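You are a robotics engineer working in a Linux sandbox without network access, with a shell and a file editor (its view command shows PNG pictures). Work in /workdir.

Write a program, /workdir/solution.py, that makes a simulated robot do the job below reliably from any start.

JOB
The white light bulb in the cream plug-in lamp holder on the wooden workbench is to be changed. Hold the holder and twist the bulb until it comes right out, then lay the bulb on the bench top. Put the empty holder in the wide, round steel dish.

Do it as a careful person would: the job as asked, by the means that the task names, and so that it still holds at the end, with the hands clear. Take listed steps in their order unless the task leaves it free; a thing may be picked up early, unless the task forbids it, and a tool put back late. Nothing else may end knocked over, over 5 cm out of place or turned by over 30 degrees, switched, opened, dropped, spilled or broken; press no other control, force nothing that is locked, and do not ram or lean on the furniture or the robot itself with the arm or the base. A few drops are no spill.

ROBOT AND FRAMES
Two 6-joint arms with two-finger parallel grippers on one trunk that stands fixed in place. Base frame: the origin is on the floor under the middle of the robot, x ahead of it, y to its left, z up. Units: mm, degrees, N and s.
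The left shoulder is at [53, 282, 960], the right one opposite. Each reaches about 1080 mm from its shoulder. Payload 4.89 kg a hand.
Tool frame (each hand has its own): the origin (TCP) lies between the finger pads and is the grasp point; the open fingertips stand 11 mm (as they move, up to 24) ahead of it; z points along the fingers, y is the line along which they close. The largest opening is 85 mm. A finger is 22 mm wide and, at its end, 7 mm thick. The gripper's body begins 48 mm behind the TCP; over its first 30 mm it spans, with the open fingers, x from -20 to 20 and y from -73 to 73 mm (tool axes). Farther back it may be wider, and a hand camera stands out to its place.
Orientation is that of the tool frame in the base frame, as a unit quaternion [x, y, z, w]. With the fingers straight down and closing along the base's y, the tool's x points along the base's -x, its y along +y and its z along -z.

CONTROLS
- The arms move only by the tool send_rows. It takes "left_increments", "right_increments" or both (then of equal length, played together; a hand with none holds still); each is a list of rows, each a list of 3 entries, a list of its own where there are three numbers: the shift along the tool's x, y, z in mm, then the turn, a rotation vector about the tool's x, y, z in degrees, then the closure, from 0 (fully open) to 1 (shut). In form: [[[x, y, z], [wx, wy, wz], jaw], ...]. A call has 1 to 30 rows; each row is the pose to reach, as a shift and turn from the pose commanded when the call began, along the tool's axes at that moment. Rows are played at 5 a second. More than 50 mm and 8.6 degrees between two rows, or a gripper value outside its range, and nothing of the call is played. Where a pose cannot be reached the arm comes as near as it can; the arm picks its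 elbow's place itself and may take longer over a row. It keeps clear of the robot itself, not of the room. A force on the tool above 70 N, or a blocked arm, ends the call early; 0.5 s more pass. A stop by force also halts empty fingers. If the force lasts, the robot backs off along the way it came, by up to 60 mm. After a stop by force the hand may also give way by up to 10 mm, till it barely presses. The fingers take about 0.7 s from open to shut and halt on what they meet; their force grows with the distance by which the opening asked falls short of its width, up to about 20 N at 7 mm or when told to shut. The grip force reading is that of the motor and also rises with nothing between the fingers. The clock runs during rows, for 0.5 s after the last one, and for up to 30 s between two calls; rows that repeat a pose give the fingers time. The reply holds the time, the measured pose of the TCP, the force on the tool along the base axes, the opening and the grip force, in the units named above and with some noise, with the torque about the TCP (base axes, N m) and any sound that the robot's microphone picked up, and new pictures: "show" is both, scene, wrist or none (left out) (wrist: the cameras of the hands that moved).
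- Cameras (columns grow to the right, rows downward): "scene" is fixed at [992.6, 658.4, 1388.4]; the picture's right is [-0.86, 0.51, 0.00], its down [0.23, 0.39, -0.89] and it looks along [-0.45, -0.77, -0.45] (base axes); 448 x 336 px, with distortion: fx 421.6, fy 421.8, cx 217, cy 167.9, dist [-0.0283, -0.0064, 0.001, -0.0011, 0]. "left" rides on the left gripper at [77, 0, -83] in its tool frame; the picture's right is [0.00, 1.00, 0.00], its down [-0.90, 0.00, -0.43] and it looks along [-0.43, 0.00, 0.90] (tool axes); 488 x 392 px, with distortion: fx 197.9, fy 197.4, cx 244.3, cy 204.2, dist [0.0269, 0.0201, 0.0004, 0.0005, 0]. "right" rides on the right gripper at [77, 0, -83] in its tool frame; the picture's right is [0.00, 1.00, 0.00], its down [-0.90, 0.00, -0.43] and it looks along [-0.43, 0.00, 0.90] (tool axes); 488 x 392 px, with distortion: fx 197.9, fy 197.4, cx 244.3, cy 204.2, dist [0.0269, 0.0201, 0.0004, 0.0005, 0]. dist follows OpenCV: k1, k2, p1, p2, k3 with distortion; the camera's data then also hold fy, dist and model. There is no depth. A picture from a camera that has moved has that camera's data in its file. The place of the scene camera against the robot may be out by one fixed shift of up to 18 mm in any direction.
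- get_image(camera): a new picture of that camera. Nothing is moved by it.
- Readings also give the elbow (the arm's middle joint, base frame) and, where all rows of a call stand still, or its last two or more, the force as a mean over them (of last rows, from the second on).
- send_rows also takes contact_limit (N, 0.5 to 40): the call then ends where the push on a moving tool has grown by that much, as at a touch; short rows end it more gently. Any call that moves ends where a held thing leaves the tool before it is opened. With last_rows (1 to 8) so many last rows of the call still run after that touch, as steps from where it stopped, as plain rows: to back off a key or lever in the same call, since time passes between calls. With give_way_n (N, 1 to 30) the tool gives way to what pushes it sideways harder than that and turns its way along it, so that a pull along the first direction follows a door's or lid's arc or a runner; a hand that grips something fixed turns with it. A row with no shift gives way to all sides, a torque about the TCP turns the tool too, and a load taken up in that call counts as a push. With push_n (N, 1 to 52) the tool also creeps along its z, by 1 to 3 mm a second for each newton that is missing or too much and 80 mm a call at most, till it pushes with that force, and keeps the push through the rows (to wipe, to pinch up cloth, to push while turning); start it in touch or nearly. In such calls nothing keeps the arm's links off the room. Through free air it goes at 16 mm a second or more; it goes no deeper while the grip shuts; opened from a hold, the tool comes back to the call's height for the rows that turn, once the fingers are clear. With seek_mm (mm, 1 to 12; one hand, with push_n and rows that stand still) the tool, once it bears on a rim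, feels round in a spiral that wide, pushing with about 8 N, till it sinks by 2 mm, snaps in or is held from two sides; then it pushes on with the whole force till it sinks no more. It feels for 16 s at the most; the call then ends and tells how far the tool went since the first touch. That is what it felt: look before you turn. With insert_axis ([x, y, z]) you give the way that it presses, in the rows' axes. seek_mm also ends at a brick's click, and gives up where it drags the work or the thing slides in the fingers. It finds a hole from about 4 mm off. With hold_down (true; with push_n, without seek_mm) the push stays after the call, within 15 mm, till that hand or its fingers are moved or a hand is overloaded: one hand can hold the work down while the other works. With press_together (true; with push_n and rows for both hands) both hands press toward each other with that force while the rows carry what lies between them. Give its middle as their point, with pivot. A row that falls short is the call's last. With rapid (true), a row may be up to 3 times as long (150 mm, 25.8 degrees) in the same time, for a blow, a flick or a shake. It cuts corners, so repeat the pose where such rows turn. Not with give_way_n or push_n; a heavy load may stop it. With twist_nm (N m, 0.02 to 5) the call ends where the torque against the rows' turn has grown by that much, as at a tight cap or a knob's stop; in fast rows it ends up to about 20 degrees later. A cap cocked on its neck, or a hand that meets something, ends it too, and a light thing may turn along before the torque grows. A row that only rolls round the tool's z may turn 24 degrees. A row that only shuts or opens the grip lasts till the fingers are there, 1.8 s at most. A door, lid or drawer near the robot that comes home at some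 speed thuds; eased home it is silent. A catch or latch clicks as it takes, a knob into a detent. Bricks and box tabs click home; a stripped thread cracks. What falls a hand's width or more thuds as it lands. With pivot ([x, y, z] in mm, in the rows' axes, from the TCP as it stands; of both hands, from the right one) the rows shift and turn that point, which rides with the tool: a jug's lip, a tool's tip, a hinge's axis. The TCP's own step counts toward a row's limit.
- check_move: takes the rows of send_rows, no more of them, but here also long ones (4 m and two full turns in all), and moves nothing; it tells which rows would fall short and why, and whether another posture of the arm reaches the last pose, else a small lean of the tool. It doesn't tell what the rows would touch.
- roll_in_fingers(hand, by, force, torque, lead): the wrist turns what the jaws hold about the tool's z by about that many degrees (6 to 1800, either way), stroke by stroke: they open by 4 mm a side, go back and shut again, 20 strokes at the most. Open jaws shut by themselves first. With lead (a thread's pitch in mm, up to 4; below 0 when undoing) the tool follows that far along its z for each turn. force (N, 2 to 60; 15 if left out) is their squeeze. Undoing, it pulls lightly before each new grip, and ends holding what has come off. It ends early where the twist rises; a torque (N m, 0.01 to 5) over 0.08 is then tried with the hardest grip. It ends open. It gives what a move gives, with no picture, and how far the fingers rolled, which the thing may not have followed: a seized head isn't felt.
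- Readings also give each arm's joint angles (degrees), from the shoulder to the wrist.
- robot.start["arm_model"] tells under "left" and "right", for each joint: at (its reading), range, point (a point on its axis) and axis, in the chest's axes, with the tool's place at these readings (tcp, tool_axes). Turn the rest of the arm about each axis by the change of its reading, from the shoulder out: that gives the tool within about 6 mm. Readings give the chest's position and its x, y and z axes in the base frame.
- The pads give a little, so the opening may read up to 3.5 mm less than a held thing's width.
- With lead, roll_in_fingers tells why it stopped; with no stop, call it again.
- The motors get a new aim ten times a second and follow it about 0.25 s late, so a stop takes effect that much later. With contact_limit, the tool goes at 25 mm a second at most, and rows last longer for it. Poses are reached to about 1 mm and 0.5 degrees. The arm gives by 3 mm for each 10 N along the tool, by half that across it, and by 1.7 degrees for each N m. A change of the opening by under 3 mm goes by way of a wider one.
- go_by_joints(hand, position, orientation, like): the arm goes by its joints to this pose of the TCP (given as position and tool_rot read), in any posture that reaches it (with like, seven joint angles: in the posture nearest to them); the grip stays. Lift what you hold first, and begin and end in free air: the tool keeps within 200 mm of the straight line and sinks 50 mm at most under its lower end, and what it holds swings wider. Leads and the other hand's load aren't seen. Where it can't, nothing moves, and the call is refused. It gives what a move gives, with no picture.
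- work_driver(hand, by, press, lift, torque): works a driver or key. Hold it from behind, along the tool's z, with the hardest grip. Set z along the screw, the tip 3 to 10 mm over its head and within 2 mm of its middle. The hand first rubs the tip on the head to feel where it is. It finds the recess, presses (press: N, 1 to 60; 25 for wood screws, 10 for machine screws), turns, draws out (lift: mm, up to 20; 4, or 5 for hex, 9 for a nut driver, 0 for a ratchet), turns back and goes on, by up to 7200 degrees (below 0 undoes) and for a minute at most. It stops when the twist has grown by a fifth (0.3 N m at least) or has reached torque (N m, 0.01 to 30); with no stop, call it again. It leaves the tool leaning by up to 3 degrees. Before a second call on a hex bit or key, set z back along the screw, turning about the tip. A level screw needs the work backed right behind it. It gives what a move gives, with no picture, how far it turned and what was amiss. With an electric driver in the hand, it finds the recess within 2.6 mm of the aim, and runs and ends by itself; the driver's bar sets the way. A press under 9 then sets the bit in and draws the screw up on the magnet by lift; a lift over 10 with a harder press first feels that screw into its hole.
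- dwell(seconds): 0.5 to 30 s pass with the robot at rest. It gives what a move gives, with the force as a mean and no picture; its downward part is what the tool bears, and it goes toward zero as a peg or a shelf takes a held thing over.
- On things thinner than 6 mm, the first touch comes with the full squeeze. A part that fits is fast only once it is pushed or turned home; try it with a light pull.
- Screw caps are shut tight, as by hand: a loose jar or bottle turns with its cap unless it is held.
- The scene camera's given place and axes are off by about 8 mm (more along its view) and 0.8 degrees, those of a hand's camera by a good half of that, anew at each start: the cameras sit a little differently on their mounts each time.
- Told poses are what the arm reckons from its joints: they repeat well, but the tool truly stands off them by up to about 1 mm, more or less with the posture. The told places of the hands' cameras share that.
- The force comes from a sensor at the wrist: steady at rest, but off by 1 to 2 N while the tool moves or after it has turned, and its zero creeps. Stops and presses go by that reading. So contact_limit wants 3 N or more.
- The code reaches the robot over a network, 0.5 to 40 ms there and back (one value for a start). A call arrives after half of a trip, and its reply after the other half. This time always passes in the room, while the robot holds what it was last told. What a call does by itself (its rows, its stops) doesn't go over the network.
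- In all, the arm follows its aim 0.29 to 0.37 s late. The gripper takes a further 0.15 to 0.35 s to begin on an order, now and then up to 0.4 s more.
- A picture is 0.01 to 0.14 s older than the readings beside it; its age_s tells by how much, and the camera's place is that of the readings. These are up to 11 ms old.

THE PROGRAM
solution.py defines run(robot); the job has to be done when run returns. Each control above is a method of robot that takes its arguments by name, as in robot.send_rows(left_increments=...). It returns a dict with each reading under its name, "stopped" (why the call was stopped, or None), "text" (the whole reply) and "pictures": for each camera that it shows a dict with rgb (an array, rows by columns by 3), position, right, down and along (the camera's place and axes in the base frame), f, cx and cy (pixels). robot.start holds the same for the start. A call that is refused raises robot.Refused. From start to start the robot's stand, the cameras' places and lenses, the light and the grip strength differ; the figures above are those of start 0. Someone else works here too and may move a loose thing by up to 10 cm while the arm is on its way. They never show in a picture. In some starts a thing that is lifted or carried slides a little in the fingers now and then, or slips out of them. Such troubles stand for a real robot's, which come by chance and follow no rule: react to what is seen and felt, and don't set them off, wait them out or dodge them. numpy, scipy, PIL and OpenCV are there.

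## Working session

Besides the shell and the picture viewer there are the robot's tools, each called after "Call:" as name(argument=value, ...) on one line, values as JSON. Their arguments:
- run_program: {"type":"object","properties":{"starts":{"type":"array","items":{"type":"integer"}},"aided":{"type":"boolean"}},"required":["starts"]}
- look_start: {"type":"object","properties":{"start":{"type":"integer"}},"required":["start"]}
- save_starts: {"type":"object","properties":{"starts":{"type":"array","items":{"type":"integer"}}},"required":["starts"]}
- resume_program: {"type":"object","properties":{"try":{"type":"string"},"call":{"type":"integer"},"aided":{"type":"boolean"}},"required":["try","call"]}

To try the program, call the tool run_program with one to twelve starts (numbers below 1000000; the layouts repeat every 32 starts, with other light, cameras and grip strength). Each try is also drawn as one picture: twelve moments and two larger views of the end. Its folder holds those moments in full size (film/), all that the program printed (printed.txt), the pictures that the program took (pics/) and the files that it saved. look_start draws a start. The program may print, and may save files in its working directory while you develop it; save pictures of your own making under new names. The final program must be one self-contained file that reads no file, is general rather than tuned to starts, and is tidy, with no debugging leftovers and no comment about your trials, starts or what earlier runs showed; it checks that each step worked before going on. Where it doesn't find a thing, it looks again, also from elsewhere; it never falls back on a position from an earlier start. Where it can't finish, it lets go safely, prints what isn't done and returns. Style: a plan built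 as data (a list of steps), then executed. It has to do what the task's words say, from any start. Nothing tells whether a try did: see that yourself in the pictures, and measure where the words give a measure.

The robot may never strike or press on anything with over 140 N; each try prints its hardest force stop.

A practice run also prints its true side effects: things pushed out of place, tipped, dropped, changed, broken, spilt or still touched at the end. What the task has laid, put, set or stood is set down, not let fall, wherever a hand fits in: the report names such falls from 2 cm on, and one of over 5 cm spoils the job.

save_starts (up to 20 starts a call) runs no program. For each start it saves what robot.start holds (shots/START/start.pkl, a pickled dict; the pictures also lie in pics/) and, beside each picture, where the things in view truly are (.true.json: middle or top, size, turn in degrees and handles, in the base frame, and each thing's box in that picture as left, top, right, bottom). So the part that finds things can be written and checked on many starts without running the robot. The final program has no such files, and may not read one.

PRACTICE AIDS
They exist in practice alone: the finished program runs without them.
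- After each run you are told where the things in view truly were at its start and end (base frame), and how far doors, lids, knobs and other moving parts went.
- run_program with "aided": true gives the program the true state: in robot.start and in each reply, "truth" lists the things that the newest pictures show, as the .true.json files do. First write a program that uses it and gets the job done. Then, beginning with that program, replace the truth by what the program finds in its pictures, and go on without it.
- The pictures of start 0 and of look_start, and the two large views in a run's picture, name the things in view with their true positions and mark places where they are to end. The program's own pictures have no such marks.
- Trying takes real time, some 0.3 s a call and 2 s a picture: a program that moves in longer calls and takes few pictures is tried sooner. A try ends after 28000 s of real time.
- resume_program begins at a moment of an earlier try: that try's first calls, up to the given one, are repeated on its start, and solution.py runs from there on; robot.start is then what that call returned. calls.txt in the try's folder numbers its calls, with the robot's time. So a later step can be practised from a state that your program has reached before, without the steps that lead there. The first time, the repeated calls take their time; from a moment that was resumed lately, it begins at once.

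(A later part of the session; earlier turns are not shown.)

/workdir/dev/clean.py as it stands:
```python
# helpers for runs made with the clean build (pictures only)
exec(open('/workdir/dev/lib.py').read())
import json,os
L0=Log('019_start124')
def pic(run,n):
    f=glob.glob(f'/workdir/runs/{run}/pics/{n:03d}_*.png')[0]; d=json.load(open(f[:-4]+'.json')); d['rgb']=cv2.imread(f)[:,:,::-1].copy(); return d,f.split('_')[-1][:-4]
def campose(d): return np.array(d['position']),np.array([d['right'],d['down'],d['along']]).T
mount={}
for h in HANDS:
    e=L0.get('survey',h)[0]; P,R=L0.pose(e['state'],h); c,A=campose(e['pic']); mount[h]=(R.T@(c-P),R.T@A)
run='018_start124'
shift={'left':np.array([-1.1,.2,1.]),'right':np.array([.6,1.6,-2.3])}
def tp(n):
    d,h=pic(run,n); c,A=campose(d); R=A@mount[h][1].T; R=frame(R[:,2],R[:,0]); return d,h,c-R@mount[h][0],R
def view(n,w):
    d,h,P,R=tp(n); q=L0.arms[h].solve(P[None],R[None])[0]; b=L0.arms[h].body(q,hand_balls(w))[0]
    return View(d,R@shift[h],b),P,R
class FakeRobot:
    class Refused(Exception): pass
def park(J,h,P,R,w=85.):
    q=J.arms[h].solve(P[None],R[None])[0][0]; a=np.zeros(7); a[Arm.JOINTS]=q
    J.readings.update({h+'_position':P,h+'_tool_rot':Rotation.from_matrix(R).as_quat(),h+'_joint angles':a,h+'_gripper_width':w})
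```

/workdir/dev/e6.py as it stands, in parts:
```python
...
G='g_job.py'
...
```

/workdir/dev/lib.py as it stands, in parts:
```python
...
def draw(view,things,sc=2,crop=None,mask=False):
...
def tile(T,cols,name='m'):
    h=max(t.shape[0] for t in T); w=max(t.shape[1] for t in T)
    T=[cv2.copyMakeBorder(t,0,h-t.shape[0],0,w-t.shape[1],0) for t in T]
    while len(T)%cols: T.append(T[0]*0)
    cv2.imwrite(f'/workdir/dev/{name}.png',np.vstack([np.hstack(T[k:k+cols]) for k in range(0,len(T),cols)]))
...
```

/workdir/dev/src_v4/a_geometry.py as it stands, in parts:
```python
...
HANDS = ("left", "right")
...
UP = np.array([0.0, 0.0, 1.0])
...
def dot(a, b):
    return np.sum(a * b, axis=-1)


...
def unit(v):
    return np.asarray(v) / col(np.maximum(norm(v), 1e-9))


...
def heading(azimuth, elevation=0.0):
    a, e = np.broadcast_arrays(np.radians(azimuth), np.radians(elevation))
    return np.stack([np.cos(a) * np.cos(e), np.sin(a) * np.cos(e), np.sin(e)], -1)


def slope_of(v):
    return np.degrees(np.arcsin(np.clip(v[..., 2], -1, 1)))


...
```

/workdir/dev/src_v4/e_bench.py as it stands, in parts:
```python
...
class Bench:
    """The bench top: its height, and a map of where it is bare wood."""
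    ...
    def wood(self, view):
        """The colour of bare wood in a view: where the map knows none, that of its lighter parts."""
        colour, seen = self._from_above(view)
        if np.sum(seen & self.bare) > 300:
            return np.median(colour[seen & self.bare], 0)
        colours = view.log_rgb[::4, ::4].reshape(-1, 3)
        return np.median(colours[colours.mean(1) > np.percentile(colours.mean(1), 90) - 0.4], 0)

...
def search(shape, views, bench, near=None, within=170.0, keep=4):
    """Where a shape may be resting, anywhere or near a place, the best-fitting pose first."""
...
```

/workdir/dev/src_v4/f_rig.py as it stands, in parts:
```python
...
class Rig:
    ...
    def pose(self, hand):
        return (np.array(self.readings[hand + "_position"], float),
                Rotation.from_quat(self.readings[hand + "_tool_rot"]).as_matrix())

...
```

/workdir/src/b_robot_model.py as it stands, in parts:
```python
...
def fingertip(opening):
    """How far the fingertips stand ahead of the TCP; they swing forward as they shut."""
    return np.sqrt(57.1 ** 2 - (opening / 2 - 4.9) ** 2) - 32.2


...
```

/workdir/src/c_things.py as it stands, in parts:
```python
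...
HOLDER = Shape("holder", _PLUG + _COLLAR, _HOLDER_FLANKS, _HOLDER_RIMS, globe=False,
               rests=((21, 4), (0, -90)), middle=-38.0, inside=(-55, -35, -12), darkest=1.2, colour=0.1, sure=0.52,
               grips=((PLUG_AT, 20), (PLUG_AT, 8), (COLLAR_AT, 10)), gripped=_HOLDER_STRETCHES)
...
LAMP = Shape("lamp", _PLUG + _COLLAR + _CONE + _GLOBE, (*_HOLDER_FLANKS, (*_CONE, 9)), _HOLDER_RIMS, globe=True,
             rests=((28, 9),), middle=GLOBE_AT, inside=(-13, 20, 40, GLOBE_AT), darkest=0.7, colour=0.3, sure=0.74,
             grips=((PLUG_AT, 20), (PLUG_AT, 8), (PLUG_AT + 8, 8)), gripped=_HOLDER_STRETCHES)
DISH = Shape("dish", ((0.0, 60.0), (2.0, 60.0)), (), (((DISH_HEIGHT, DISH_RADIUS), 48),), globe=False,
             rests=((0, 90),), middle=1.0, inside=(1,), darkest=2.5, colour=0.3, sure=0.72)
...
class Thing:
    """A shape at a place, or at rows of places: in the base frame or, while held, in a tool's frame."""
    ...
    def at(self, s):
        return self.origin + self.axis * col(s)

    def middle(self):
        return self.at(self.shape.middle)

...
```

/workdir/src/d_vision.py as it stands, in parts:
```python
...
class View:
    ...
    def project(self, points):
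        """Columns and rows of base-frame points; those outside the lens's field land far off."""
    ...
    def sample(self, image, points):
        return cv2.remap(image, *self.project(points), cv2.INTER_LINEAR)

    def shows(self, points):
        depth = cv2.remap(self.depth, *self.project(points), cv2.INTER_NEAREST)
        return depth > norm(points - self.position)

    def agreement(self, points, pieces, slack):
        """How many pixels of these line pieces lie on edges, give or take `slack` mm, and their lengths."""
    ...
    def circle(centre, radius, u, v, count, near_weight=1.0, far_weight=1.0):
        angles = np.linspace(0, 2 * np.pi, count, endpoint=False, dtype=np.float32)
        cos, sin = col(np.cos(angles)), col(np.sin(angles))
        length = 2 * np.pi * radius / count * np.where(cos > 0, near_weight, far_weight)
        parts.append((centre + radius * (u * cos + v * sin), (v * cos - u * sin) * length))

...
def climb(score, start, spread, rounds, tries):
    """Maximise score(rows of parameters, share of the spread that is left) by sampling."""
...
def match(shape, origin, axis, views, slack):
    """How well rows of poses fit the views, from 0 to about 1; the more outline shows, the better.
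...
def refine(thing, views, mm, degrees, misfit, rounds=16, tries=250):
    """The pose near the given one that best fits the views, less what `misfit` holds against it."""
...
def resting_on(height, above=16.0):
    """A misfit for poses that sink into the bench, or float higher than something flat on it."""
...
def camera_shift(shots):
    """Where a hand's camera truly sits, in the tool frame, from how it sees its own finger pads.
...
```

View /workdir/dev/m.png

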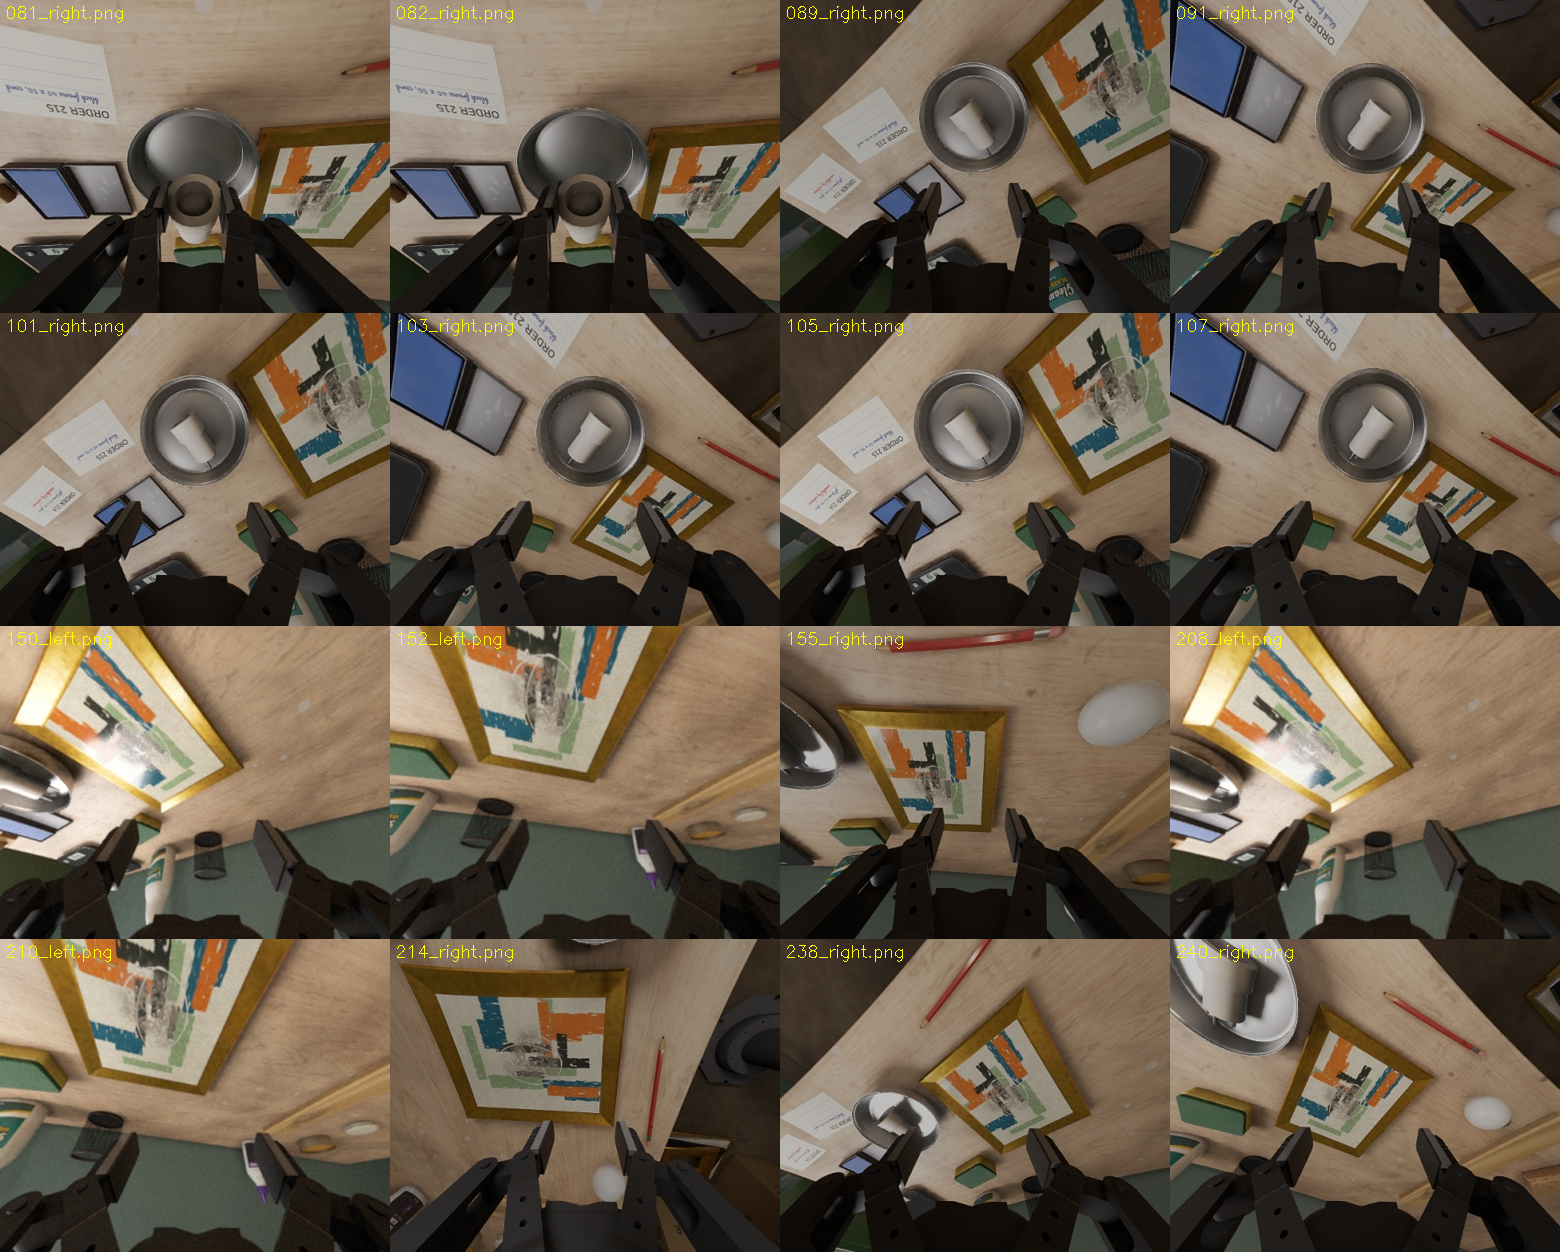

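```bash
cd /workdir; cat > dev/c2.py <<'E'
# offline helpers for clean runs: calibrated views and bench
exec(open('/workdir/dev/clean.py').read())
def load(r):
    global run,shift,nums,bench
    run=r; shift={h:np.zeros(3) for h in HANDS}
    nums=sorted(int(os.path.basename(f)[:3]) for f in glob.glob(f'/workdir/runs/{run}/pics/*.png') if '000_' not in f)
    pairs=[]
    for h,ns in (('left',nums[:2]),('right',nums[2:4])):
        shift[h]=camera_shift([(*view(n,85.),85.) for n in ns]); pairs.append([view(n,85.)[0] for n in ns])
    bench=Bench(pairs); return bench
def V(*ns,w=85.): return [view(n,w)[0] for n in ns]
def show(T): return ['%s %s az%.0f sl%.0f m%.2f'%(t.shape.name,t.middle().round(0),np.degrees(np.arctan2(t.axis[1],t.axis[0])),slope_of(t.axis),t.match) for t in T]
E
cat > dev/t31.py <<'E'
exec(open('/workdir/dev/c2.py').read())
load('025_start137'); print(bench.height,shift)
im=[]
for ns,w in (((89,91),60.),((105,107),85.)):
    views=V(*ns,w=w)
    d=search(DISH,views,bench,np.array([830,-200,880.]))[0]; print(show([d]),refine(d,views,4.,2.,resting_on(bench.height)).match)
    T=search(HOLDER,views,bench,d.origin,45.); print(*show(T),sep='\n')
    for az in (0,180):
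        t=Thing(HOLDER,np.array([841,-200,912.])+heading(az,4)*40,heading(az,4)); t=refine(t,views,4.,6.,resting_on(bench.height)); print('true',show([t]))
    for v in views:
        im.append(draw(v,T[:1],4,45)); im.append(draw(v,[t],4,45))
        pale=v.pale(bench.wood(v),HOLDER.darkest); print(bench.wood(v),v.sample(pale,t.at(np.array([-55,-35,-12.]))[None]))
tile(im,4)
E
python3 dev/t31.py
```

```text
880.0 {'left': array([-1.7, -0.4,  0.7]), 'right': array([  0.7,   1.4, -10.6])}
['dish [ 835. -200.  881.] az116 sl90 m0.84'] 0.6638040104153151
holder [ 842. -200.  915.] az-179 sl1 m0.46
holder [ 831. -199.  901.] az-3 sl-1 m0.37
holder [ 820. -197.  917.] az92 sl-85 m0.33
holder [ 824. -221.  916.] az86 sl8 m0.32
true ['holder [ 828. -198.  912.] az0 sl-8 m0.29']
true ['holder [ 842. -200.  915.] az-180 sl0 m0.38']
[5.1 5.  4.8] [[0.8 0.9 0.9]]
[5.1 5.  4.8] [[1. 1. 1.]]
['dish [ 835. -200.  881.] az-21 sl89 m0.86'] 0.6648494501222073
holder [ 842. -201.  915.] az-180 sl1 m0.48
holder [ 829. -199.  905.] az-3 sl-10 m0.35
holder [ 821. -200.  915.] az-172 sl-90 m0.34
holder [ 823. -219.  918.] az85 sl14 m0.31
true ['holder [ 829. -199.  906.] az-2 sl-13 m0.27']
true ['holder [ 842. -201.  915.] az180 sl1 m0.39']
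[5.2 5.1 4.9] [[0.9 0.9 0.9]]
[5.1 5.  4.8] [[1. 1. 1.]]
```

View /workdir/dev/m.png

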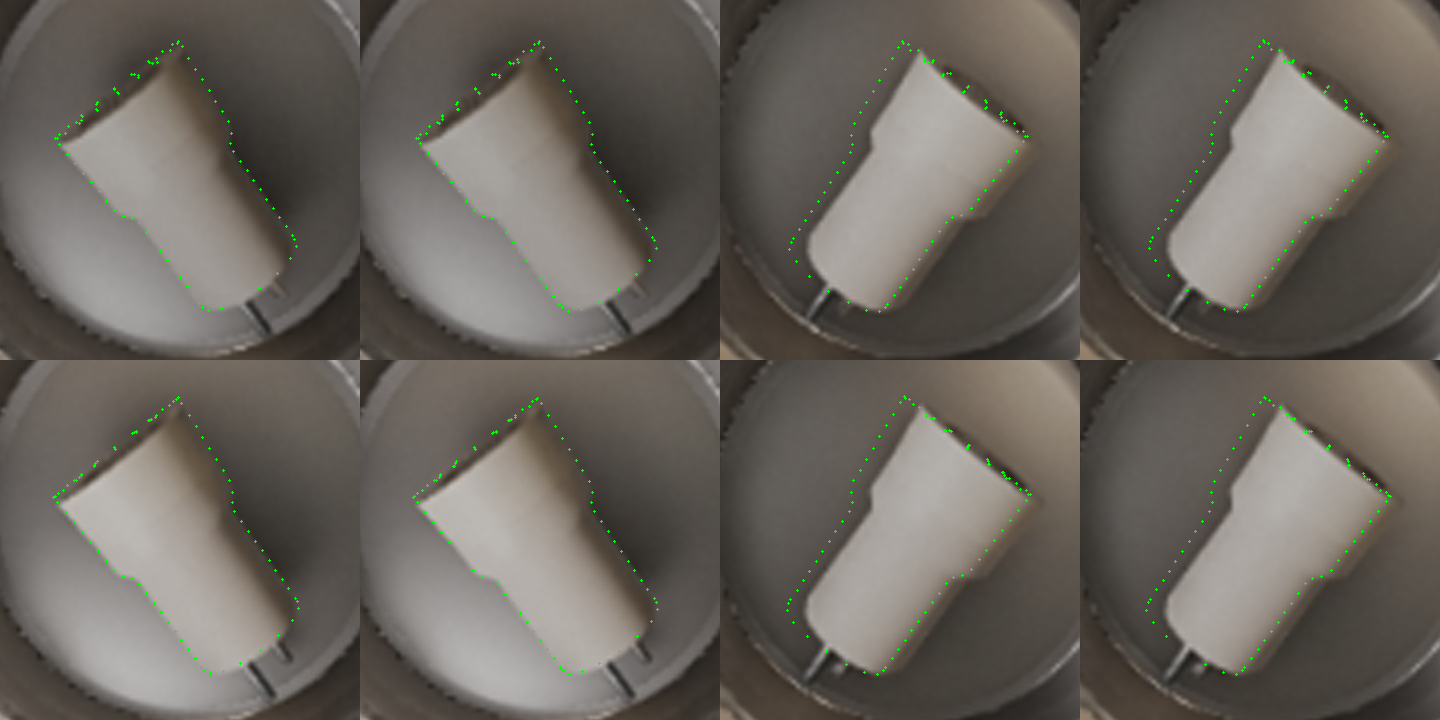

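```bash
cd /workdir; cat > dev/t32.py <<'E'
exec(open('/workdir/dev/c2.py').read())
load('025_start137')
def pad_edges(opening):
    tip, half = fingertip(opening), opening / 2
    lines = np.array([[(-11.3, half, tip - 30), (-11.3, half, tip - 6)],
                      [(-7, half, tip - 0.9), (3, half, tip - 0.9)],
                      [(7.7, half + 1.5, tip - 0.3), (7.7, half + 5.5, tip - 0.3)]])
    pieces = [(a + (b - a) * t, unit(b - a)) for side in (-1, 1) for a, b in lines * [1, side, 1]
              for t in np.linspace(0, 1, 5)]
    return np.swapaxes(pieces, 0, 1)
# best shift by the truth: dish rim and holder in several views
raw=dict(shift); shift['right']=np.zeros(3)
S=[view(n,85.) for n in (105,107,101,103,7,10)]
dish=Thing(DISH,np.array([830,-200,880.]),UP)
def sc(X,share):
    out=[]
    for x in X:
        t=0
        for v,P,R in S:
            p0=v.position.copy(); v.position=p0+R@x; t+=match(DISH,dish.origin[None],dish.axis[None],[v],1.5*share)[0]; v.position=p0
        out.append(t)
    return np.array(out)
best=climb(sc,np.zeros(3),[5.]*3,8,60); print('by truth',best,sc([best,raw['right']],0)/6)
im=[]
for s in (raw['right'],best):
  for n in (7,10):
    shift['right']=s; v,P,R=view(n,85.); k=4
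    g=(np.clip(v.picture['rgb'][:,:,::-1]/255.,0,1)**0.5*255).astype(np.uint8)
    I=cv2.resize(g,None,fx=k,fy=k,interpolation=cv2.INTER_CUBIC); u,w=v.project(P+pad_edges(85.)[0]@R.T)
    for a,b in zip(u,w): cv2.circle(I,(int((a+.5)*k),int((b+.5)*k)),1,(0,255,0),-1)
    im.append(np.hstack([I[220*k:330*k,100*k:190*k],I[220*k:330*k,300*k:390*k]]))
tile(im,2)
E
python3 dev/t32.py
```

```text
by truth [  9.2  -2.4 -16.9] [0.6 0.3]
```

View /workdir/dev/m.png

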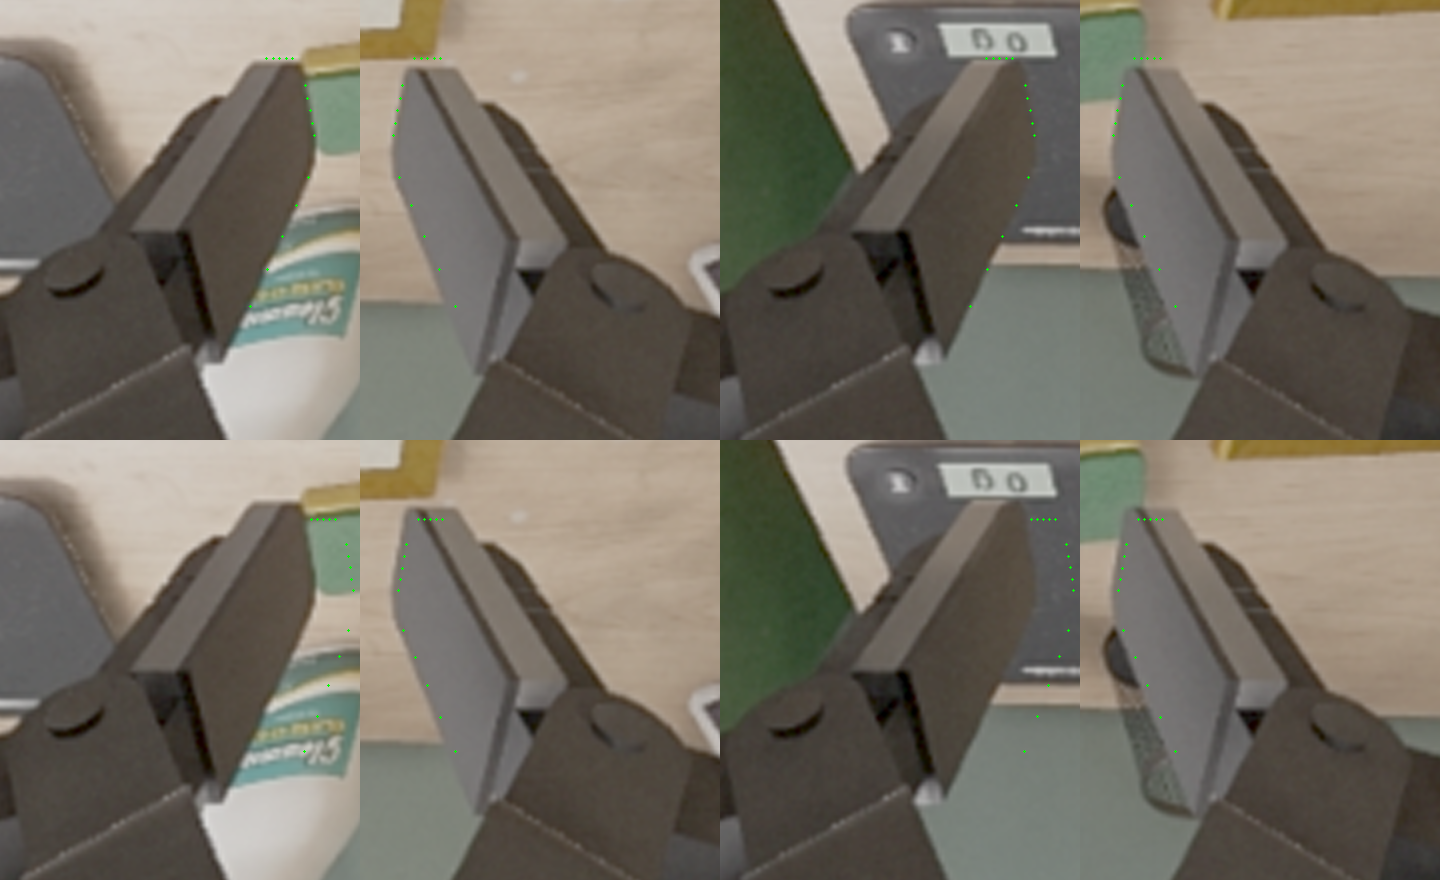

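```bash
cd /workdir; cat > dev/t33.py <<'E'
exec(open('/workdir/dev/clean.py').read())
for s in range(0,34):
    st=pickle.load(open(f'/workdir/shots/{s}/start.pkl','rb')); out=[]
    for h in HANDS:
        P,R=L0.pose(st,h); d=st['pictures'][h]; c,A=campose(d)
        out.append('%s %s f%.0f'%(R.T@(c-P),Rotation.from_matrix(mount[h][1].T@R.T@A).as_rotvec(degrees=True),d['f']))
    print(s,*out)
E
python3 dev/t33.py; cat runs/025_start137/pics/089_right.json; cat runs/025_start137/pics/000_right.json
```

```text
0 [ 77.1  -0.4 -83.2] [ 0.  -0.1 -0.1] f198 [ 76.4  -0.4 -82.9] [-0.1 -0.1  0.1] f198
1 [ 76.1   0.2 -83. ] [ 0.1 -0.  -0.1] f198 [ 76.2   0.5 -83. ] [ 0.1 -0.   0. ] f198
2 [ 76.8  -0.7 -83.2] [ 0.  -0.1 -0.1] f198 [ 75.9  -0.1 -83. ] [-0.1 -0.1  0.1] f198
3 [ 76.5   0.8 -83.5] [ 0.  -0.1 -0.1] f198 [ 77.6   1.  -83.1] [ 0.  -0.2  0. ] f198
4 [ 78.6  -0.1 -82.7] [-0.1 -0.1 -0.1] f198 [ 77.1  -0.9 -83.2] [-0.1 -0.1  0. ] f198
5 [ 77.5   0.1 -83.1] [-0.  -0.1 -0.1] f198 [ 77.   -0.9 -83. ] [-0.1 -0.1 -0. ] f198
6 [ 76.7   0.8 -83.4] [-0.1 -0.1 -0. ] f198 [ 77.5   0.5 -83.1] [-0.1 -0.2  0.1] f198
7 [ 77.2  -0.5 -83.2] [ 0.1  0.  -0.1] f198 [ 76.6  -0.7 -83.2] [ 0.1 -0.1  0. ] f198
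8 [ 77.5   0.6 -83. ] [ 0.1 -0.1 -0. ] f198 [ 77.7   0.4 -82.9] [ 0.  -0.1  0.1] f198
9 [ 76.7  -0.5 -83.2] [ 0.  -0.1 -0.2] f198 [ 75.8  -0.2 -83.3] [ 0.  -0.1  0. ] f198
10 [ 76.4   0.2 -83.2] [-0.1 -0.1 -0. ] f198 [ 76.6   1.  -83. ] [-0.1 -0.1  0.1] f198
11 [ 76.3  -0.4 -83.4] [-0.  -0.  -0.1] f198 [ 75.8   0.3 -83. ] [-0.1 -0.1  0. ] f198
12 [ 76.7  -0.4 -83.1] [ 0.1 -0.1 -0.1] f198 [ 76.1  -0.2 -82.9] [ 0.1 -0.   0. ] f198
13 [ 77.    0.3 -83.4] [-0.  -0.  -0.1] f198 [ 77.5  -0.  -83. ] [ 0.  -0.1  0. ] f198
14 [ 77.3   0.4 -83.6] [ 0.1 -0.1 -0.2] f198 [ 77.7   0.3 -83.1] [ 0.  -0.1 -0. ] f198
15 [ 76.5   0.1 -83.2] [ 0.1 -0.1 -0.2] f198 [ 77.2   0.6 -83.1] [ 0.1 -0.  -0.1] f198
16 [ 77.3   0.2 -83.3] [ 0.   0.  -0.2] f198 [ 77.5  -0.8 -82.9] [ 0.   0.  -0.1] f198
17 [ 77.   -0.3 -83. ] [-0.  -0.1 -0. ] f198 [ 76.3   0.2 -83.1] [-0.1 -0.   0.1] f198
18 [ 76.4   0.4 -83.4] [ 0.  -0.1 -0.1] f198 [ 76.5   1.1 -82.9] [-0.  -0.1  0. ] f198
19 [ 76.2   0.2 -83.3] [ 0. -0.  0.] f198 [ 77.1   0.6 -83.1] [-0.  -0.1  0.1] f198
20 [ 76.3   0.2 -83.5] [ 0.1 -0.  -0.2] f198 [ 76.8   1.  -83.2] [ 0. -0. -0.] f198
21 [ 76.4  -0.4 -83.2] [ 0.  -0.1 -0.1] f198 [ 76.4   0.5 -83.1] [ 0.  -0.1 -0. ] f198
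22 [ 77.2   0.5 -83.3] [ 0.1 -0.1 -0.1] f198 [ 77.8  -0.1 -83.1] [-0. -0.  0.] f198
23 [ 76.9   0.5 -83.1] [ 0.  -0.1 -0.1] f198 [ 77.9   0.5 -83.1] [ 0.  -0.2  0.1] f198
24 [ 76.9  -0.7 -83.5] [-0.1 -0.2 -0.1] f198 [ 76.2  -0.9 -83.1] [-0.1 -0.2  0. ] f198
25 [ 76.6   0.3 -83.2] [ 0.1 -0.1 -0.1] f198 [ 76.9   0.7 -83. ] [ 0.1 -0.1  0. ] f198
26 [ 77.5   0.1 -83.3] [-0.  -0.1 -0. ] f198 [ 77.3  -0.5 -82.8] [ 0.  -0.1  0.1] f198
27 [ 77.5   0.3 -83.3] [ 0.1 -0.  -0.1] f198 [ 77.4  -0.2 -83.1] [ 0.1 -0.  -0.1] f198
28 [ 77.1  -0.7 -83.5] [ 0.1  0.1 -0.1] f198 [ 76.2  -0.6 -83.1] [ 0.  -0.   0.1] f198
29 [ 76.7   0.8 -82.9] [ 0.1 -0.1 -0.1] f198 [ 77.2   0.5 -83.2] [ 0. -0.  0.] f198
30 [ 77.4   0.1 -83.5] [ 0.  0. -0.] f198 [ 77.1  -0.8 -83.1] [-0.   0.1  0.1] f198
31 [ 77.6   0.  -83.6] [ 0.  -0.  -0.1] f198 [ 77.1  -0.8 -83. ] [-0.1 -0.   0. ] f198
32 [ 76.9   0.4 -83.3] [ 0.  -0.1 -0.1] f198 [ 77.5   0.  -83. ] [-0.  -0.1  0. ] f198
33 [ 76.6   0.3 -83.2] [ 0.1 -0.1 -0. ] f198 [ 77.3   0.8 -83. ] [-0.  -0.1  0.1] f198
{"position": [796.7, -171.8, 1130.5], "right": [0.5757, 0.8177, -0.0003], "down": [0.7363, -0.5182, 0.4351], "along": [0.3555, -0.2507, -0.9004], "f": 197.9, "cx": 244.3, "cy": 204.2, "fy": 197.4, "dist": [0.0269, 0.0201, 0.0004, 0.0005, 0], "model": "radial", "age_s": 0.044}{"position": [469.1, -132.9, 1243.5], "right": [-0.0002, 1.0, 0.0005], "down": [0.9025, -0.0, 0.4307], "along": [0.4307, 0.0005, -0.9025], "f": 197.9, "cx": 244.3, "cy": 204.2, "fy": 197.4, "dist": [0.0269, 0.0201, 0.0004, 0.0005, 0], "model": "radial", "age_s": 0.043}
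```

```bash
cd /workdir; cat > dev/t34.py <<'E'
exec(open('/workdir/dev/c2.py').read())
import copy
def XOF(s):
    s%=32
    return 873 if s in (0,3,6,9,12) else 973 if s in (1,4,7,10,13,15,17) else 923
def turned(v,P,R,w):
    M=R@Rotation.from_rotvec(w,degrees=True).as_matrix()@R.T; u=copy.copy(v); u.position=P+M@(v.position-P); u.axes=(M@v.axes).astype(np.float32); return u
def tilt(shots,bench,n=3000):
    wood=bench.PLACES[bench.distance>12]; wood=wood+np.random.default_rng(0).uniform(-2,2,wood.shape); pts=np.column_stack([wood,np.full(len(wood),bench.height)])
    seen=np.array([v.shows(pts[None])[0]&(unit(v.position-pts)[:,2]>0.6) for v,P,R in shots]); pts=pts[seen.all(0)]; pts=pts[::1+len(pts)//n]
    def score(X,share):
        M=Rotation.from_rotvec(X[:,:3],degrees=True).as_matrix(); G=[]
        for v,P,R in shots:
            q=P+(pts+UP*X[:,3,None,None]-P)@(R@M@R.T)
            G.append(v.sample(cv2.GaussianBlur(v.grain,(0,0),0.3+1.2*share),q))
        a,b=G; return dot(a,b)/np.sqrt(dot(a,a)*dot(b,b))-0.002*dot(X[:,:3],X[:,:3])
    x=climb(score,np.zeros(4),[1,1,1,5.],12,120); return x,score(np.array([0*x,x]),0),len(pts)
if __name__=='__main__':
  for r in sorted(glob.glob('/workdir/runs/018_*')+glob.glob('/workdir/runs/025_*'))[int(sys.argv[1])::2]:
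    r=os.path.basename(r); load(r); X=XOF(int(r.split('start')[1])); print(r,X,bench.height,shift)
    for h,sv,cl,shape,near,w in (('left',nums[:2],nums[4:6],LAMP,np.array([X,40,900.]),85.),('right',nums[2:4],[89,91] if '137' in r else nums[-2:],HOLDER,np.array([X-43,-200,900.]),60.)):
        if pic(run,cl[0])[1]!=h or r[-3:] in ('124','129') and h=='right': continue
        S=[view(n,85.) for n in sv]; C=[view(n,w) for n in cl]
        for name,x in (('none',(np.zeros(4),'','')),('survey',tilt(S,bench)),('close',tilt(C,bench))):
            views=[turned(*c,x[0][:3]) for c in C]; T=search(shape,views,bench,near,45.)
            t=T[0]; err=t.at(-40.)-[X,133,901] if shape is LAMP else search(DISH,views,bench,near,45.)[0].origin-[X-43,-200,880]
            print('  ',h,'%-6s'%name,x[0],np.round(np.array(x[1])*100) if name!='none' else '',x[2],'m%.2f'%t.match,'err',err,flush=True)
E
(python3 dev/t34.py 0 > dev/o0.txt 2>&1 & python3 dev/t34.py 1 > dev/o1.txt 2>&1; wait); cat dev/o0.txt dev/o1.txt
```

```text
018_start120 923 880.5 {'left': array([-1.4, -1.5, -0.7]), 'right': array([ 4.2, -7. , -0.3])}
   left none   [0. 0. 0. 0.]   m0.99 err [ 0.8 -2.1  0.5]
   left survey [-0.   0.  -0.1  0.1] [83. 84.] 1632 m0.99 err [ 0.6 -1.9  0.5]
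   left close  [-0.3  0.4 -0.6  2. ] [60. 79.] 827 m1.01 err [-0.8 -1.3  0.6]
   right none   [0. 0. 0. 0.]   m0.62 err [1.3 2.6 0.6]
   right survey [ 1.4  1.7 -0.1 -0.4] [50. 73.] 1016 m0.58 err [-1.3 -2.6 -0.8]
   right close  [ 0.6  0.3 -0.1 -1.3] [16. 67.] 761 m0.70 err [0.4 1.  0.4]
018_start122 923 882.0 {'left': array([-4.5, -0.8, -6.2]), 'right': array([-1. ,  2.9,  3.5])}
   left none   [0. 0. 0. 0.]   m0.99 err [ 1.4 -0.3  1.4]
   left survey [ 0.2  0.1 -0.4 -1.5] [71. 88.] 1624 m0.99 err [ 0.6 -0.8  1. ]
   left close  [ 0.   0.1 -0.2  0.8] [77. 81.] 907 m0.99 err [ 0.9 -0.3  1.2]
   right none   [0. 0. 0. 0.]   m0.70 err [0.4 1.7 2.1]
   right survey [-0.1 -0.4  0.  -0.6] [68. 74.] 1009 m0.68 err [1.1 1.8 2.4]
   right close  [ -0.8   1.   -3.3 -13.5] [70. 75.] 798 m0.63 err [-1.5  3.4  0.9]
018_start124 923 880.0 {'left': array([-1.1,  0.2,  1. ]), 'right': array([ 0.6,  1.6, -2.3])}
   left none   [0. 0. 0. 0.]   m0.98 err [-0.3  0.1  0.4]
   left survey [ 0.1  0.  -0.2 -0.2] [80. 91.] 1680 m0.97 err [-0.8 -0.2  0.2]
   left close  [-0.1  0.3 -0.4 -0.1] [73. 84.] 794 m0.99 err [-1.5  0.5  0.1]
018_start126 923 880.5 {'left': array([  1.7,  -3. , -10.2]), 'right': array([-0.4,  3.8, -1.8])}
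   left none   [0. 0. 0. 0.]   m0.97 err [ 1.  -1.7 -0. ]
   left survey [ 0.  -0.6 -0.  -1.2] [71. 75.] 1658 m0.93 err [ 2.  -2.4  0.5]
   left close  [-0.4 -0.2 -0.3  3.2] [60. 67.] 951 m0.97 err [ 1.  -1.   0.4]
   right none   [0. 0. 0. 0.]   m0.69 err [1.4 1.5 2.4]
   right survey [0.4 0.7 0.  0.7] [73. 75.] 902 m0.71 err [0.2 0.5 1.1]
   right close  [ -0.8   2.2  -2.7 -23.1] [56. 71.] 728 m0.59 err [-2.3  3.8 -0. ]
025_start128 873 880.0 {'left': array([-6.8, -0.8,  8.7]), 'right': array([-4.5,  2.3,  4.5])}
   left none   [0. 0. 0. 0.]   m0.98 err [-0.9 -2.4  0.4]
   left survey [-0.1 -0.7  0.5  1.3] [51. 90.] 1883 m0.99 err [ 0.9 -2.7  1.4]
   left close  [-0.6 -0.2 -2.3  0.6] [65. 71.] 504 m0.99 err [-4.4 -2.3  0.7]
   right none   [0. 0. 0. 0.]   m0.64 err [0.7 1.6 2.3]
   right survey [-0.5 -0.8 -0.1  1.9] [62. 68.] 1295 m0.51 err [3.1 1.6 2.6]
   right close  [-0.3  0.6 -1.  -6.5] [63. 74.] 1171 m0.65 err [-0.5  2.3  2.3]
025_start130 923 881.5 {'left': array([-2.8,  3.6,  3.9]), 'right': array([-10.9,   0.5,   6.4])}
   left none   [0. 0. 0. 0.]   m0.97 err [ 0.2 -0.2  0.2]
   left survey [-0.1 -0.2 -0.6 -1.1] [52. 88.] 1609 m0.98 err [-0.3 -0.3  0.3]
   left close  [ 0.3  0.   0.3 -3.8] [68. 79.] 760 m0.97 err [ 0.4 -0.7  0.2]
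   right none   [0. 0. 0. 0.]   m0.68 err [-0.7 -0.   1.3]
   right survey [-0.3 -1.2 -0.2  2.9] [65. 82.] 821 m0.55 err [1.5 0.4 3.9]
   right close  [-0.3  0.3  0.8 -3.8] [54. 89.] 794 m0.68 err [-0.8  1.   0.8]
025_start132 973 881.5 {'left': array([-1.1, -3.3, -2.1]), 'right': array([-7.9,  6.5,  5.6])}
   left none   [0. 0. 0. 0.]   m0.93 err [-0.   0.  -0.2]
   left survey [ 0.  -0.2 -0.2 -0.3] [84. 91.] 2744 m0.93 err [ 0.2 -0.1 -0.2]
   left close  [ 0.1 -0.4 -1.3  0. ] [61. 86.] 221 m0.92 err [-1.  -1.1 -0.8]
   right none   [0. 0. 0. 0.]   m0.68 err [0.  1.2 2.3]
   right survey [-1.3 -1.4  2.7 -4.2] [33. 49.] 369 m0.46 err [5.5 3.2 4.4]
   right close  [  3.    2.4  -0.4 -11. ] [32. 33.] 243 m0.44 err [-0.2 -9.   0.5]
025_start134 873 881.5 {'left': array([ 3.9, -2.3,  0.7]), 'right': array([-0.9,  4.7, -3.3])}
   left none   [0. 0. 0. 0.]   m0.96 err [ 0.6 -1.8  0.3]
   left survey [-0.1 -0.2 -0.  -0.8] [70. 72.] 1865 m0.97 err [ 0.9 -1.8  0.5]
   left close  [-0.5  0.4 -1.2 -3.8] [49. 64.] 543 m0.98 err [-2.  -0.9  0.3]
   right none   [0. 0. 0. 0.]   m0.59 err [2.  1.3 1.6]
   right survey [-1.5 -3.2  0.1  4.7] [57. 68.] 1395 m0.41 err [10.6 -0.9  1.5]
   right close  [ -0.8   1.8  -1.6 -36. ] [47. 71.] 1209 m0.62 err [-1.5  4.3  1.1]
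025_start137 873 880.0 {'left': array([-1.7, -0.4,  0.7]), 'right': array([  0.7,   1.4, -10.6])}
   left none   [0. 0. 0. 0.]   m0.97 err [ 0.9 -0.2  0.9]
   left survey [ 0.1  0.4 -0.2 -0.8] [66. 71.] 1875 m0.96 err [-0.1 -0.1  0.1]
   left close  [ 0.1  0.2 -0.7 -0.6] [51. 59.] 507 m0.98 err [-0.6 -0.5  0.2]
   right none   [0. 0. 0. 0.]   m0.46 err [ 5.2 -0.3  0. ]
   right survey [ 0.2 -0.9 -0.3  0.9] [59. 76.] 1495 m0.45 err [ 6.9 -1.9 -0.1]
   right close  [  0.1   2.   -4.  -14.4] [-15.  67.] 1155 m0.63 err [-0.3  0.2  0.4]
025_start142 923 880.0 {'left': array([-4.4,  0.6, -5.2]), 'right': array([ 2.1,  4.5, -1.5])}
   left none   [0. 0. 0. 0.]   m0.98 err [ 0.3 -1.4  0.5]
   left survey [-0.1 -0.5  0.1  1.4] [69. 71.] 1652 m0.94 err [ 1.7 -1.7  0.5]
   left close  [-0.1  0.1 -0.7  0.3] [61. 65.] 917 m0.98 err [-1.  -1.5  0. ]
   right none   [0. 0. 0. 0.]   m0.64 err [0.5 1.2 0.9]
   right survey [-0.9 -1.6 -0.2  1.3] [62. 67.] 965 m0.47 err [5.7 0.5 0.9]
   right close  [-0.3 -0.3 -2.5  4.1] [53. 57.] 780 m0.64 err [0.8 0.8 1.2]
018_start121 923 880.0 {'left': array([-4.5,  0.5,  3.5]), 'right': array([-6.8, -0.4,  0.4])}
   left none   [0. 0. 0. 0.]   m1.00 err [ 0.6 -1.3  1.1]
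   left survey [-0.1  0.1  0.3  1.2] [74. 81.] 1629 m0.99 err [ 0.9 -0.9  1.3]
   left close  [ 0.2  0.2 -0.3 -2.2] [73. 75.] 757 m1.00 err [-0.4 -1.7  0.5]
   right none   [0. 0. 0. 0.]   m0.60 err [1.3 0.3 1.9]
   right survey [-1.1 -2.7  0.   3.8] [47. 60.] 942 m0.45 err [ 9.4 -1.5  2.8]
   right close  [ 0.   0.9  0.7 -3.8] [51. 64.] 814 m0.66 err [-0.1  1.1  0.6]
018_start123 923 881.0 {'left': array([ 2.2, -5.7, -3.4]), 'right': array([-2.5, -5.7,  2.9])}
   left none   [0. 0. 0. 0.]   m0.98 err [-1.9  0.1  0.8]
   left survey [ 0.3 -0.7  0.1  0. ] [90. 92.] 1652 m1.00 err [-0.6 -1.3  1. ]
   left close  [ 0.2 -0.4 -0.7 -0.8] [59. 84.] 804 m1.01 err [-2.4 -1.1  0.6]
   right none   [0. 0. 0. 0.]   m0.64 err [0.  0.2 2.4]
   right survey [-0.2 -0.3 -0.2 -0.3] [81. 85.] 948 m0.61 err [0.6 0.3 3. ]
   right close  [ 0.1  0.7 -0.2 -5.7] [59. 82.] 756 m0.70 err [-0.7  0.1  1.2]
018_start125 923 880.0 {'left': array([-4.9,  3. ,  2.5]), 'right': array([-2.7, -2.8,  0.2])}
   left none   [0. 0. 0. 0.]   m1.01 err [ 0.1 -0.9  0.6]
   left survey [ 0.  -0.2 -0.2 -0.1] [84. 87.] 1673 m1.00 err [ 0.1 -1.1  0.7]
   left close  [-0.1  0.2 -0.4  0.9] [73. 78.] 810 m1.01 err [-0.8 -0.5  0.5]
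   right none   [0. 0. 0. 0.]   m0.68 err [-0.8  0.8  1. ]
   right survey [-0.6 -0.7 -0.1  0. ] [77. 85.] 972 m0.56 err [0.3 1.5 2.8]
   right close  [-0.1  0.6 -0.5 -6.2] [79. 82.] 784 m0.67 err [-1.6  1.   0.1]
018_start127 923 882.0 {'left': array([-0.2,  2.6, -2.1]), 'right': array([-5.8,  0.3,  0.9])}
   left none   [0. 0. 0. 0.]   m0.98 err [ 1.1 -1.   1.5]
   left survey [ 0.1  0.4 -0.  -0.8] [77. 78.] 1668 m0.98 err [ 0.1 -0.9  1.6]
   left close  [ 0.1  0.  -0.1  1.9] [67. 74.] 851 m0.99 err [ 0.7 -1.3  1.5]
   right none   [0. 0. 0. 0.]   m0.69 err [1.1 2.5 1.3]
   right survey [-0.6 -1.4 -0.2 -0.2] [54. 72.] 888 m0.52 err [5.5 0.8 1. ]
   right close  [ 0.1  0.4  0.3 -4.4] [74. 77.] 838 m0.71 err [0.6 2.  0.8]
025_start129 973 879.0 {'left': array([-2.9, -2.3,  2.5]), 'right': array([-3.6, -1.2,  0.6])}
   left none   [0. 0. 0. 0.]   m0.95 err [-0.  -1.9  0.3]
   left survey [ 0.  -0.4  0.4  1.7] [67. 80.] 2793 m0.95 err [ 1.2 -1.4  1.1]
   left close  [-0.2  0.1  0.6  2.2] [53. 75.] 100 m0.95 err [ 0.1 -1.2  0.7]
025_start131 873 880.5 {'left': array([-4.8, -1.3,  3.2]), 'right': array([-1.3,  3.3,  3.1])}
   left none   [0. 0. 0. 0.]   m0.97 err [-0.  -1.5  0. ]
   left survey [-0.2 -0.5  0.3  1.2] [71. 93.] 1500 m0.97 err [ 1.2 -1.5  1.6]
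   left close  [-0.1  0.2 -0.1 -3.8] [65. 80.] 478 m0.96 err [-0.5 -1.  -0.1]
   right none   [0. 0. 0. 0.]   m0.61 err [1.6 1.3 1.8]
   right survey [-0.2 -0.6 -0.1  2.3] [82. 87.] 1087 m0.54 err [3.  0.7 2.1]
   right close  [ -0.3   1.6  -1.7 -31.5] [52. 87.] 947 m0.60 err [-1.3  3.1  1.7]
025_start133 923 879.0 {'left': array([-1.2,  3.9, -2.1]), 'right': array([ 0.3, -3.5,  5.7])}
   left none   [0. 0. 0. 0.]   m0.98 err [-1.  -2.   1.1]
   left survey [-0.4 -0.6  0.2  2.3] [78. 90.] 1670 m0.98 err [ 0.8 -1.4  1.5]
   left close  [-0.3  0.2  0.7 -0.5] [74. 83.] 890 m0.99 err [-0.  -0.8  1.5]
   right none   [0. 0. 0. 0.]   m0.69 err [-0.1 -0.3  0.9]
   right survey [-0.2  0.4  0.9 -0.9] [46. 86.] 888 m0.67 err [-0.5  0.8  0.4]
   right close  [-0.2 -0.1 -0.2  0.4] [77. 82.] 689 m0.68 err [0.  0.1 0.9]
025_start135 973 881.0 {'left': array([-0.9,  3.6, -6. ]), 'right': array([ 3.9,  1.5, -4.7])}
   left none   [0. 0. 0. 0.]   m0.95 err [-0.1 -1.1  1.8]
   left survey [-0.1 -0.5 -0.2  0.5] [85. 88.] 2728 m0.91 err [ 0.1 -1.3  2.6]
   left close  [-0.6 -0.1 -0.5  3. ] [54. 84.] 301 m0.97 err [-0.8  0.   2.2]
   right none   [0. 0. 0. 0.]   m0.56 err [1.1 3.2 4.5]
   right survey [ 0.8  5.2 -0.8  1.5] [10. 65.] 377 m0.50 err [-7.8 -5.7 -0.8]
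   right close  [-3.9 -1.9 -0.9 25.8] [-12.  56.] 232 m0.25 err [-1.  14.6  6. ]
025_start138 973 880.0 {'left': array([-4.3, -2.4,  5.1]), 'right': array([1.5, 2.2, 2.1])}
   left none   [0. 0. 0. 0.]   m0.96 err [-1.  -1.3  0.9]
   left survey [-0.2  0.2  0.3  1.1] [60. 73.] 2742 m0.95 err [-0.9 -0.4  1.2]
   left close  [-0.1 -0.   0.6  3.4] [61. 79.] 197 m0.96 err [-0.1 -0.9  1.6]
   right none   [0. 0. 0. 0.]   m0.64 err [-0.8  2.8  0.9]
   right survey [ -0.7   3.7  -0.1 -11.6] [28. 64.] 398 m0.48 err [-5.9  7.9 -2.7]
   right close  [-2.4 -2.5 -4.9 18.7] [ 8. 50.] 188 m0.40 err [6.7 3.2 3.9]
025_start143 973 881.0 {'left': array([-2.5, -5.8, -8. ]), 'right': array([-0.1, -0. ,  4.1])}
   left none   [0. 0. 0. 0.]   m0.95 err [ 0.1 -0.9  1.9]
   left survey [-0.  -0.   0.2  0. ] [76. 81.] 2747 m0.95 err [ 0.4 -0.8  2. ]
   left close  [-0.3 -0.1 -0.6  1.7] [66. 81.] 261 m0.95 err [-0.6 -0.5  1.8]
   right none   [0. 0. 0. 0.]   m0.63 err [-0.2  1.7  1.9]
   right survey [1.2 2.7 0.8 3.7] [17. 72.] 347 m0.54 err [-3.7 -4.2 -0.7]
   right close  [ 2.7  2.6 -1.1 -8.2] [14. 42.] 166 m0.43 err [-8.3 -1.3 -1.8]
```

```bash
cd /workdir; cat > dev/t35.py <<'E'
exec(open('/workdir/dev/c2.py').read())
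import copy
def pad_edges(opening):
    tip, half = fingertip(opening), opening / 2
    lines = np.array([[(-11.3, half, tip - 30), (-11.3, half, tip - 6)],
                      [(-7, half, tip - 0.9), (3, half, tip - 0.9)],
                      [(7.7, half + 1.5, tip - 0.3), (7.7, half + 5.5, tip - 0.3)]])
    pieces = [(a + (b - a) * t, unit(b - a)) for side in (-1, 1) for a, b in lines * [1, side, 1]
              for t in np.linspace(0, 1, 5)]
    return np.swapaxes(pieces, 0, 1)
load('025_start137'); raw=shift['right']; shift['right']=np.zeros(3)
ns=[7,10,105,107,101,103,115,118,120,122,125,127,238,240,155,62,64]
S=[view(n,85.) for n in ns]
dish=Thing(DISH,np.array([830,-200,880.]),UP)
def moved(v,P,R,x):
    M=R@Rotation.from_rotvec(x[3:],degrees=True).as_matrix()@R.T; u=copy.copy(v); u.position=v.position+R@x[:3]; u.axes=(M@v.axes).astype(np.float32); return u
def parts(x,share):
    t=[];p=[]
    for k,(v,P,R) in enumerate(S):
        u=moved(v,P,R,x); t.append(match(DISH,dish.origin[None],dish.axis[None],[u],4*share)[0])
        if k<6:
            a,b=pad_edges(85.); f,l=u.agreement((P+a@R.T)[None],b@R.T,1.6*share); p.append((f/l).mean())
    return np.array(t),np.array(p)
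for wp in (0,1):
    sc=lambda X,share: np.array([(lambda t,p:t.mean()+wp*p.mean())(*parts(x,share)) for x in X])
    best=climb(sc,[*raw,0,0,0],[5.]*3+[1.5]*3,14,100); print(wp,best,*[(100*a).round() for a in parts(best,0)])
print('raw',raw,*[(100*a).round() for a in parts(np.r_[raw,0,0,0],0)])
im=[]
for x in (np.r_[raw,0,0,0],best):
  for k in (0,1,2,3): im.append(draw(moved(*S[k],x),[dish],2.4,80))
tile(im,4)
E
python3 dev/t35.py
```

```text
0 [  2.5   2.8 -11.9   1.    0.7  -0. ] [89. 88. 92. 78. 93. 75. 86. 74. 82. 76. 83. 61. 63. 56. 56.  0.  0.] [27. 25. 23. 23. 21. 21.]
1 [ -0.1   3.6 -12.4   1.2   1.3  -0.1] [84. 86. 93. 75. 96. 75. 87. 71. 86. 72. 76. 63. 58. 41. 42.  0.  0.] [72. 49. 64. 68. 66. 63.]
raw [  0.7   1.4 -10.6] [28. 22. 27. 26. 32. 26. 30. 27. 30. 24. 28. 26. 33. 31. 20.  0.  0.] [54. 45. 37. 46. 43. 43.]
```

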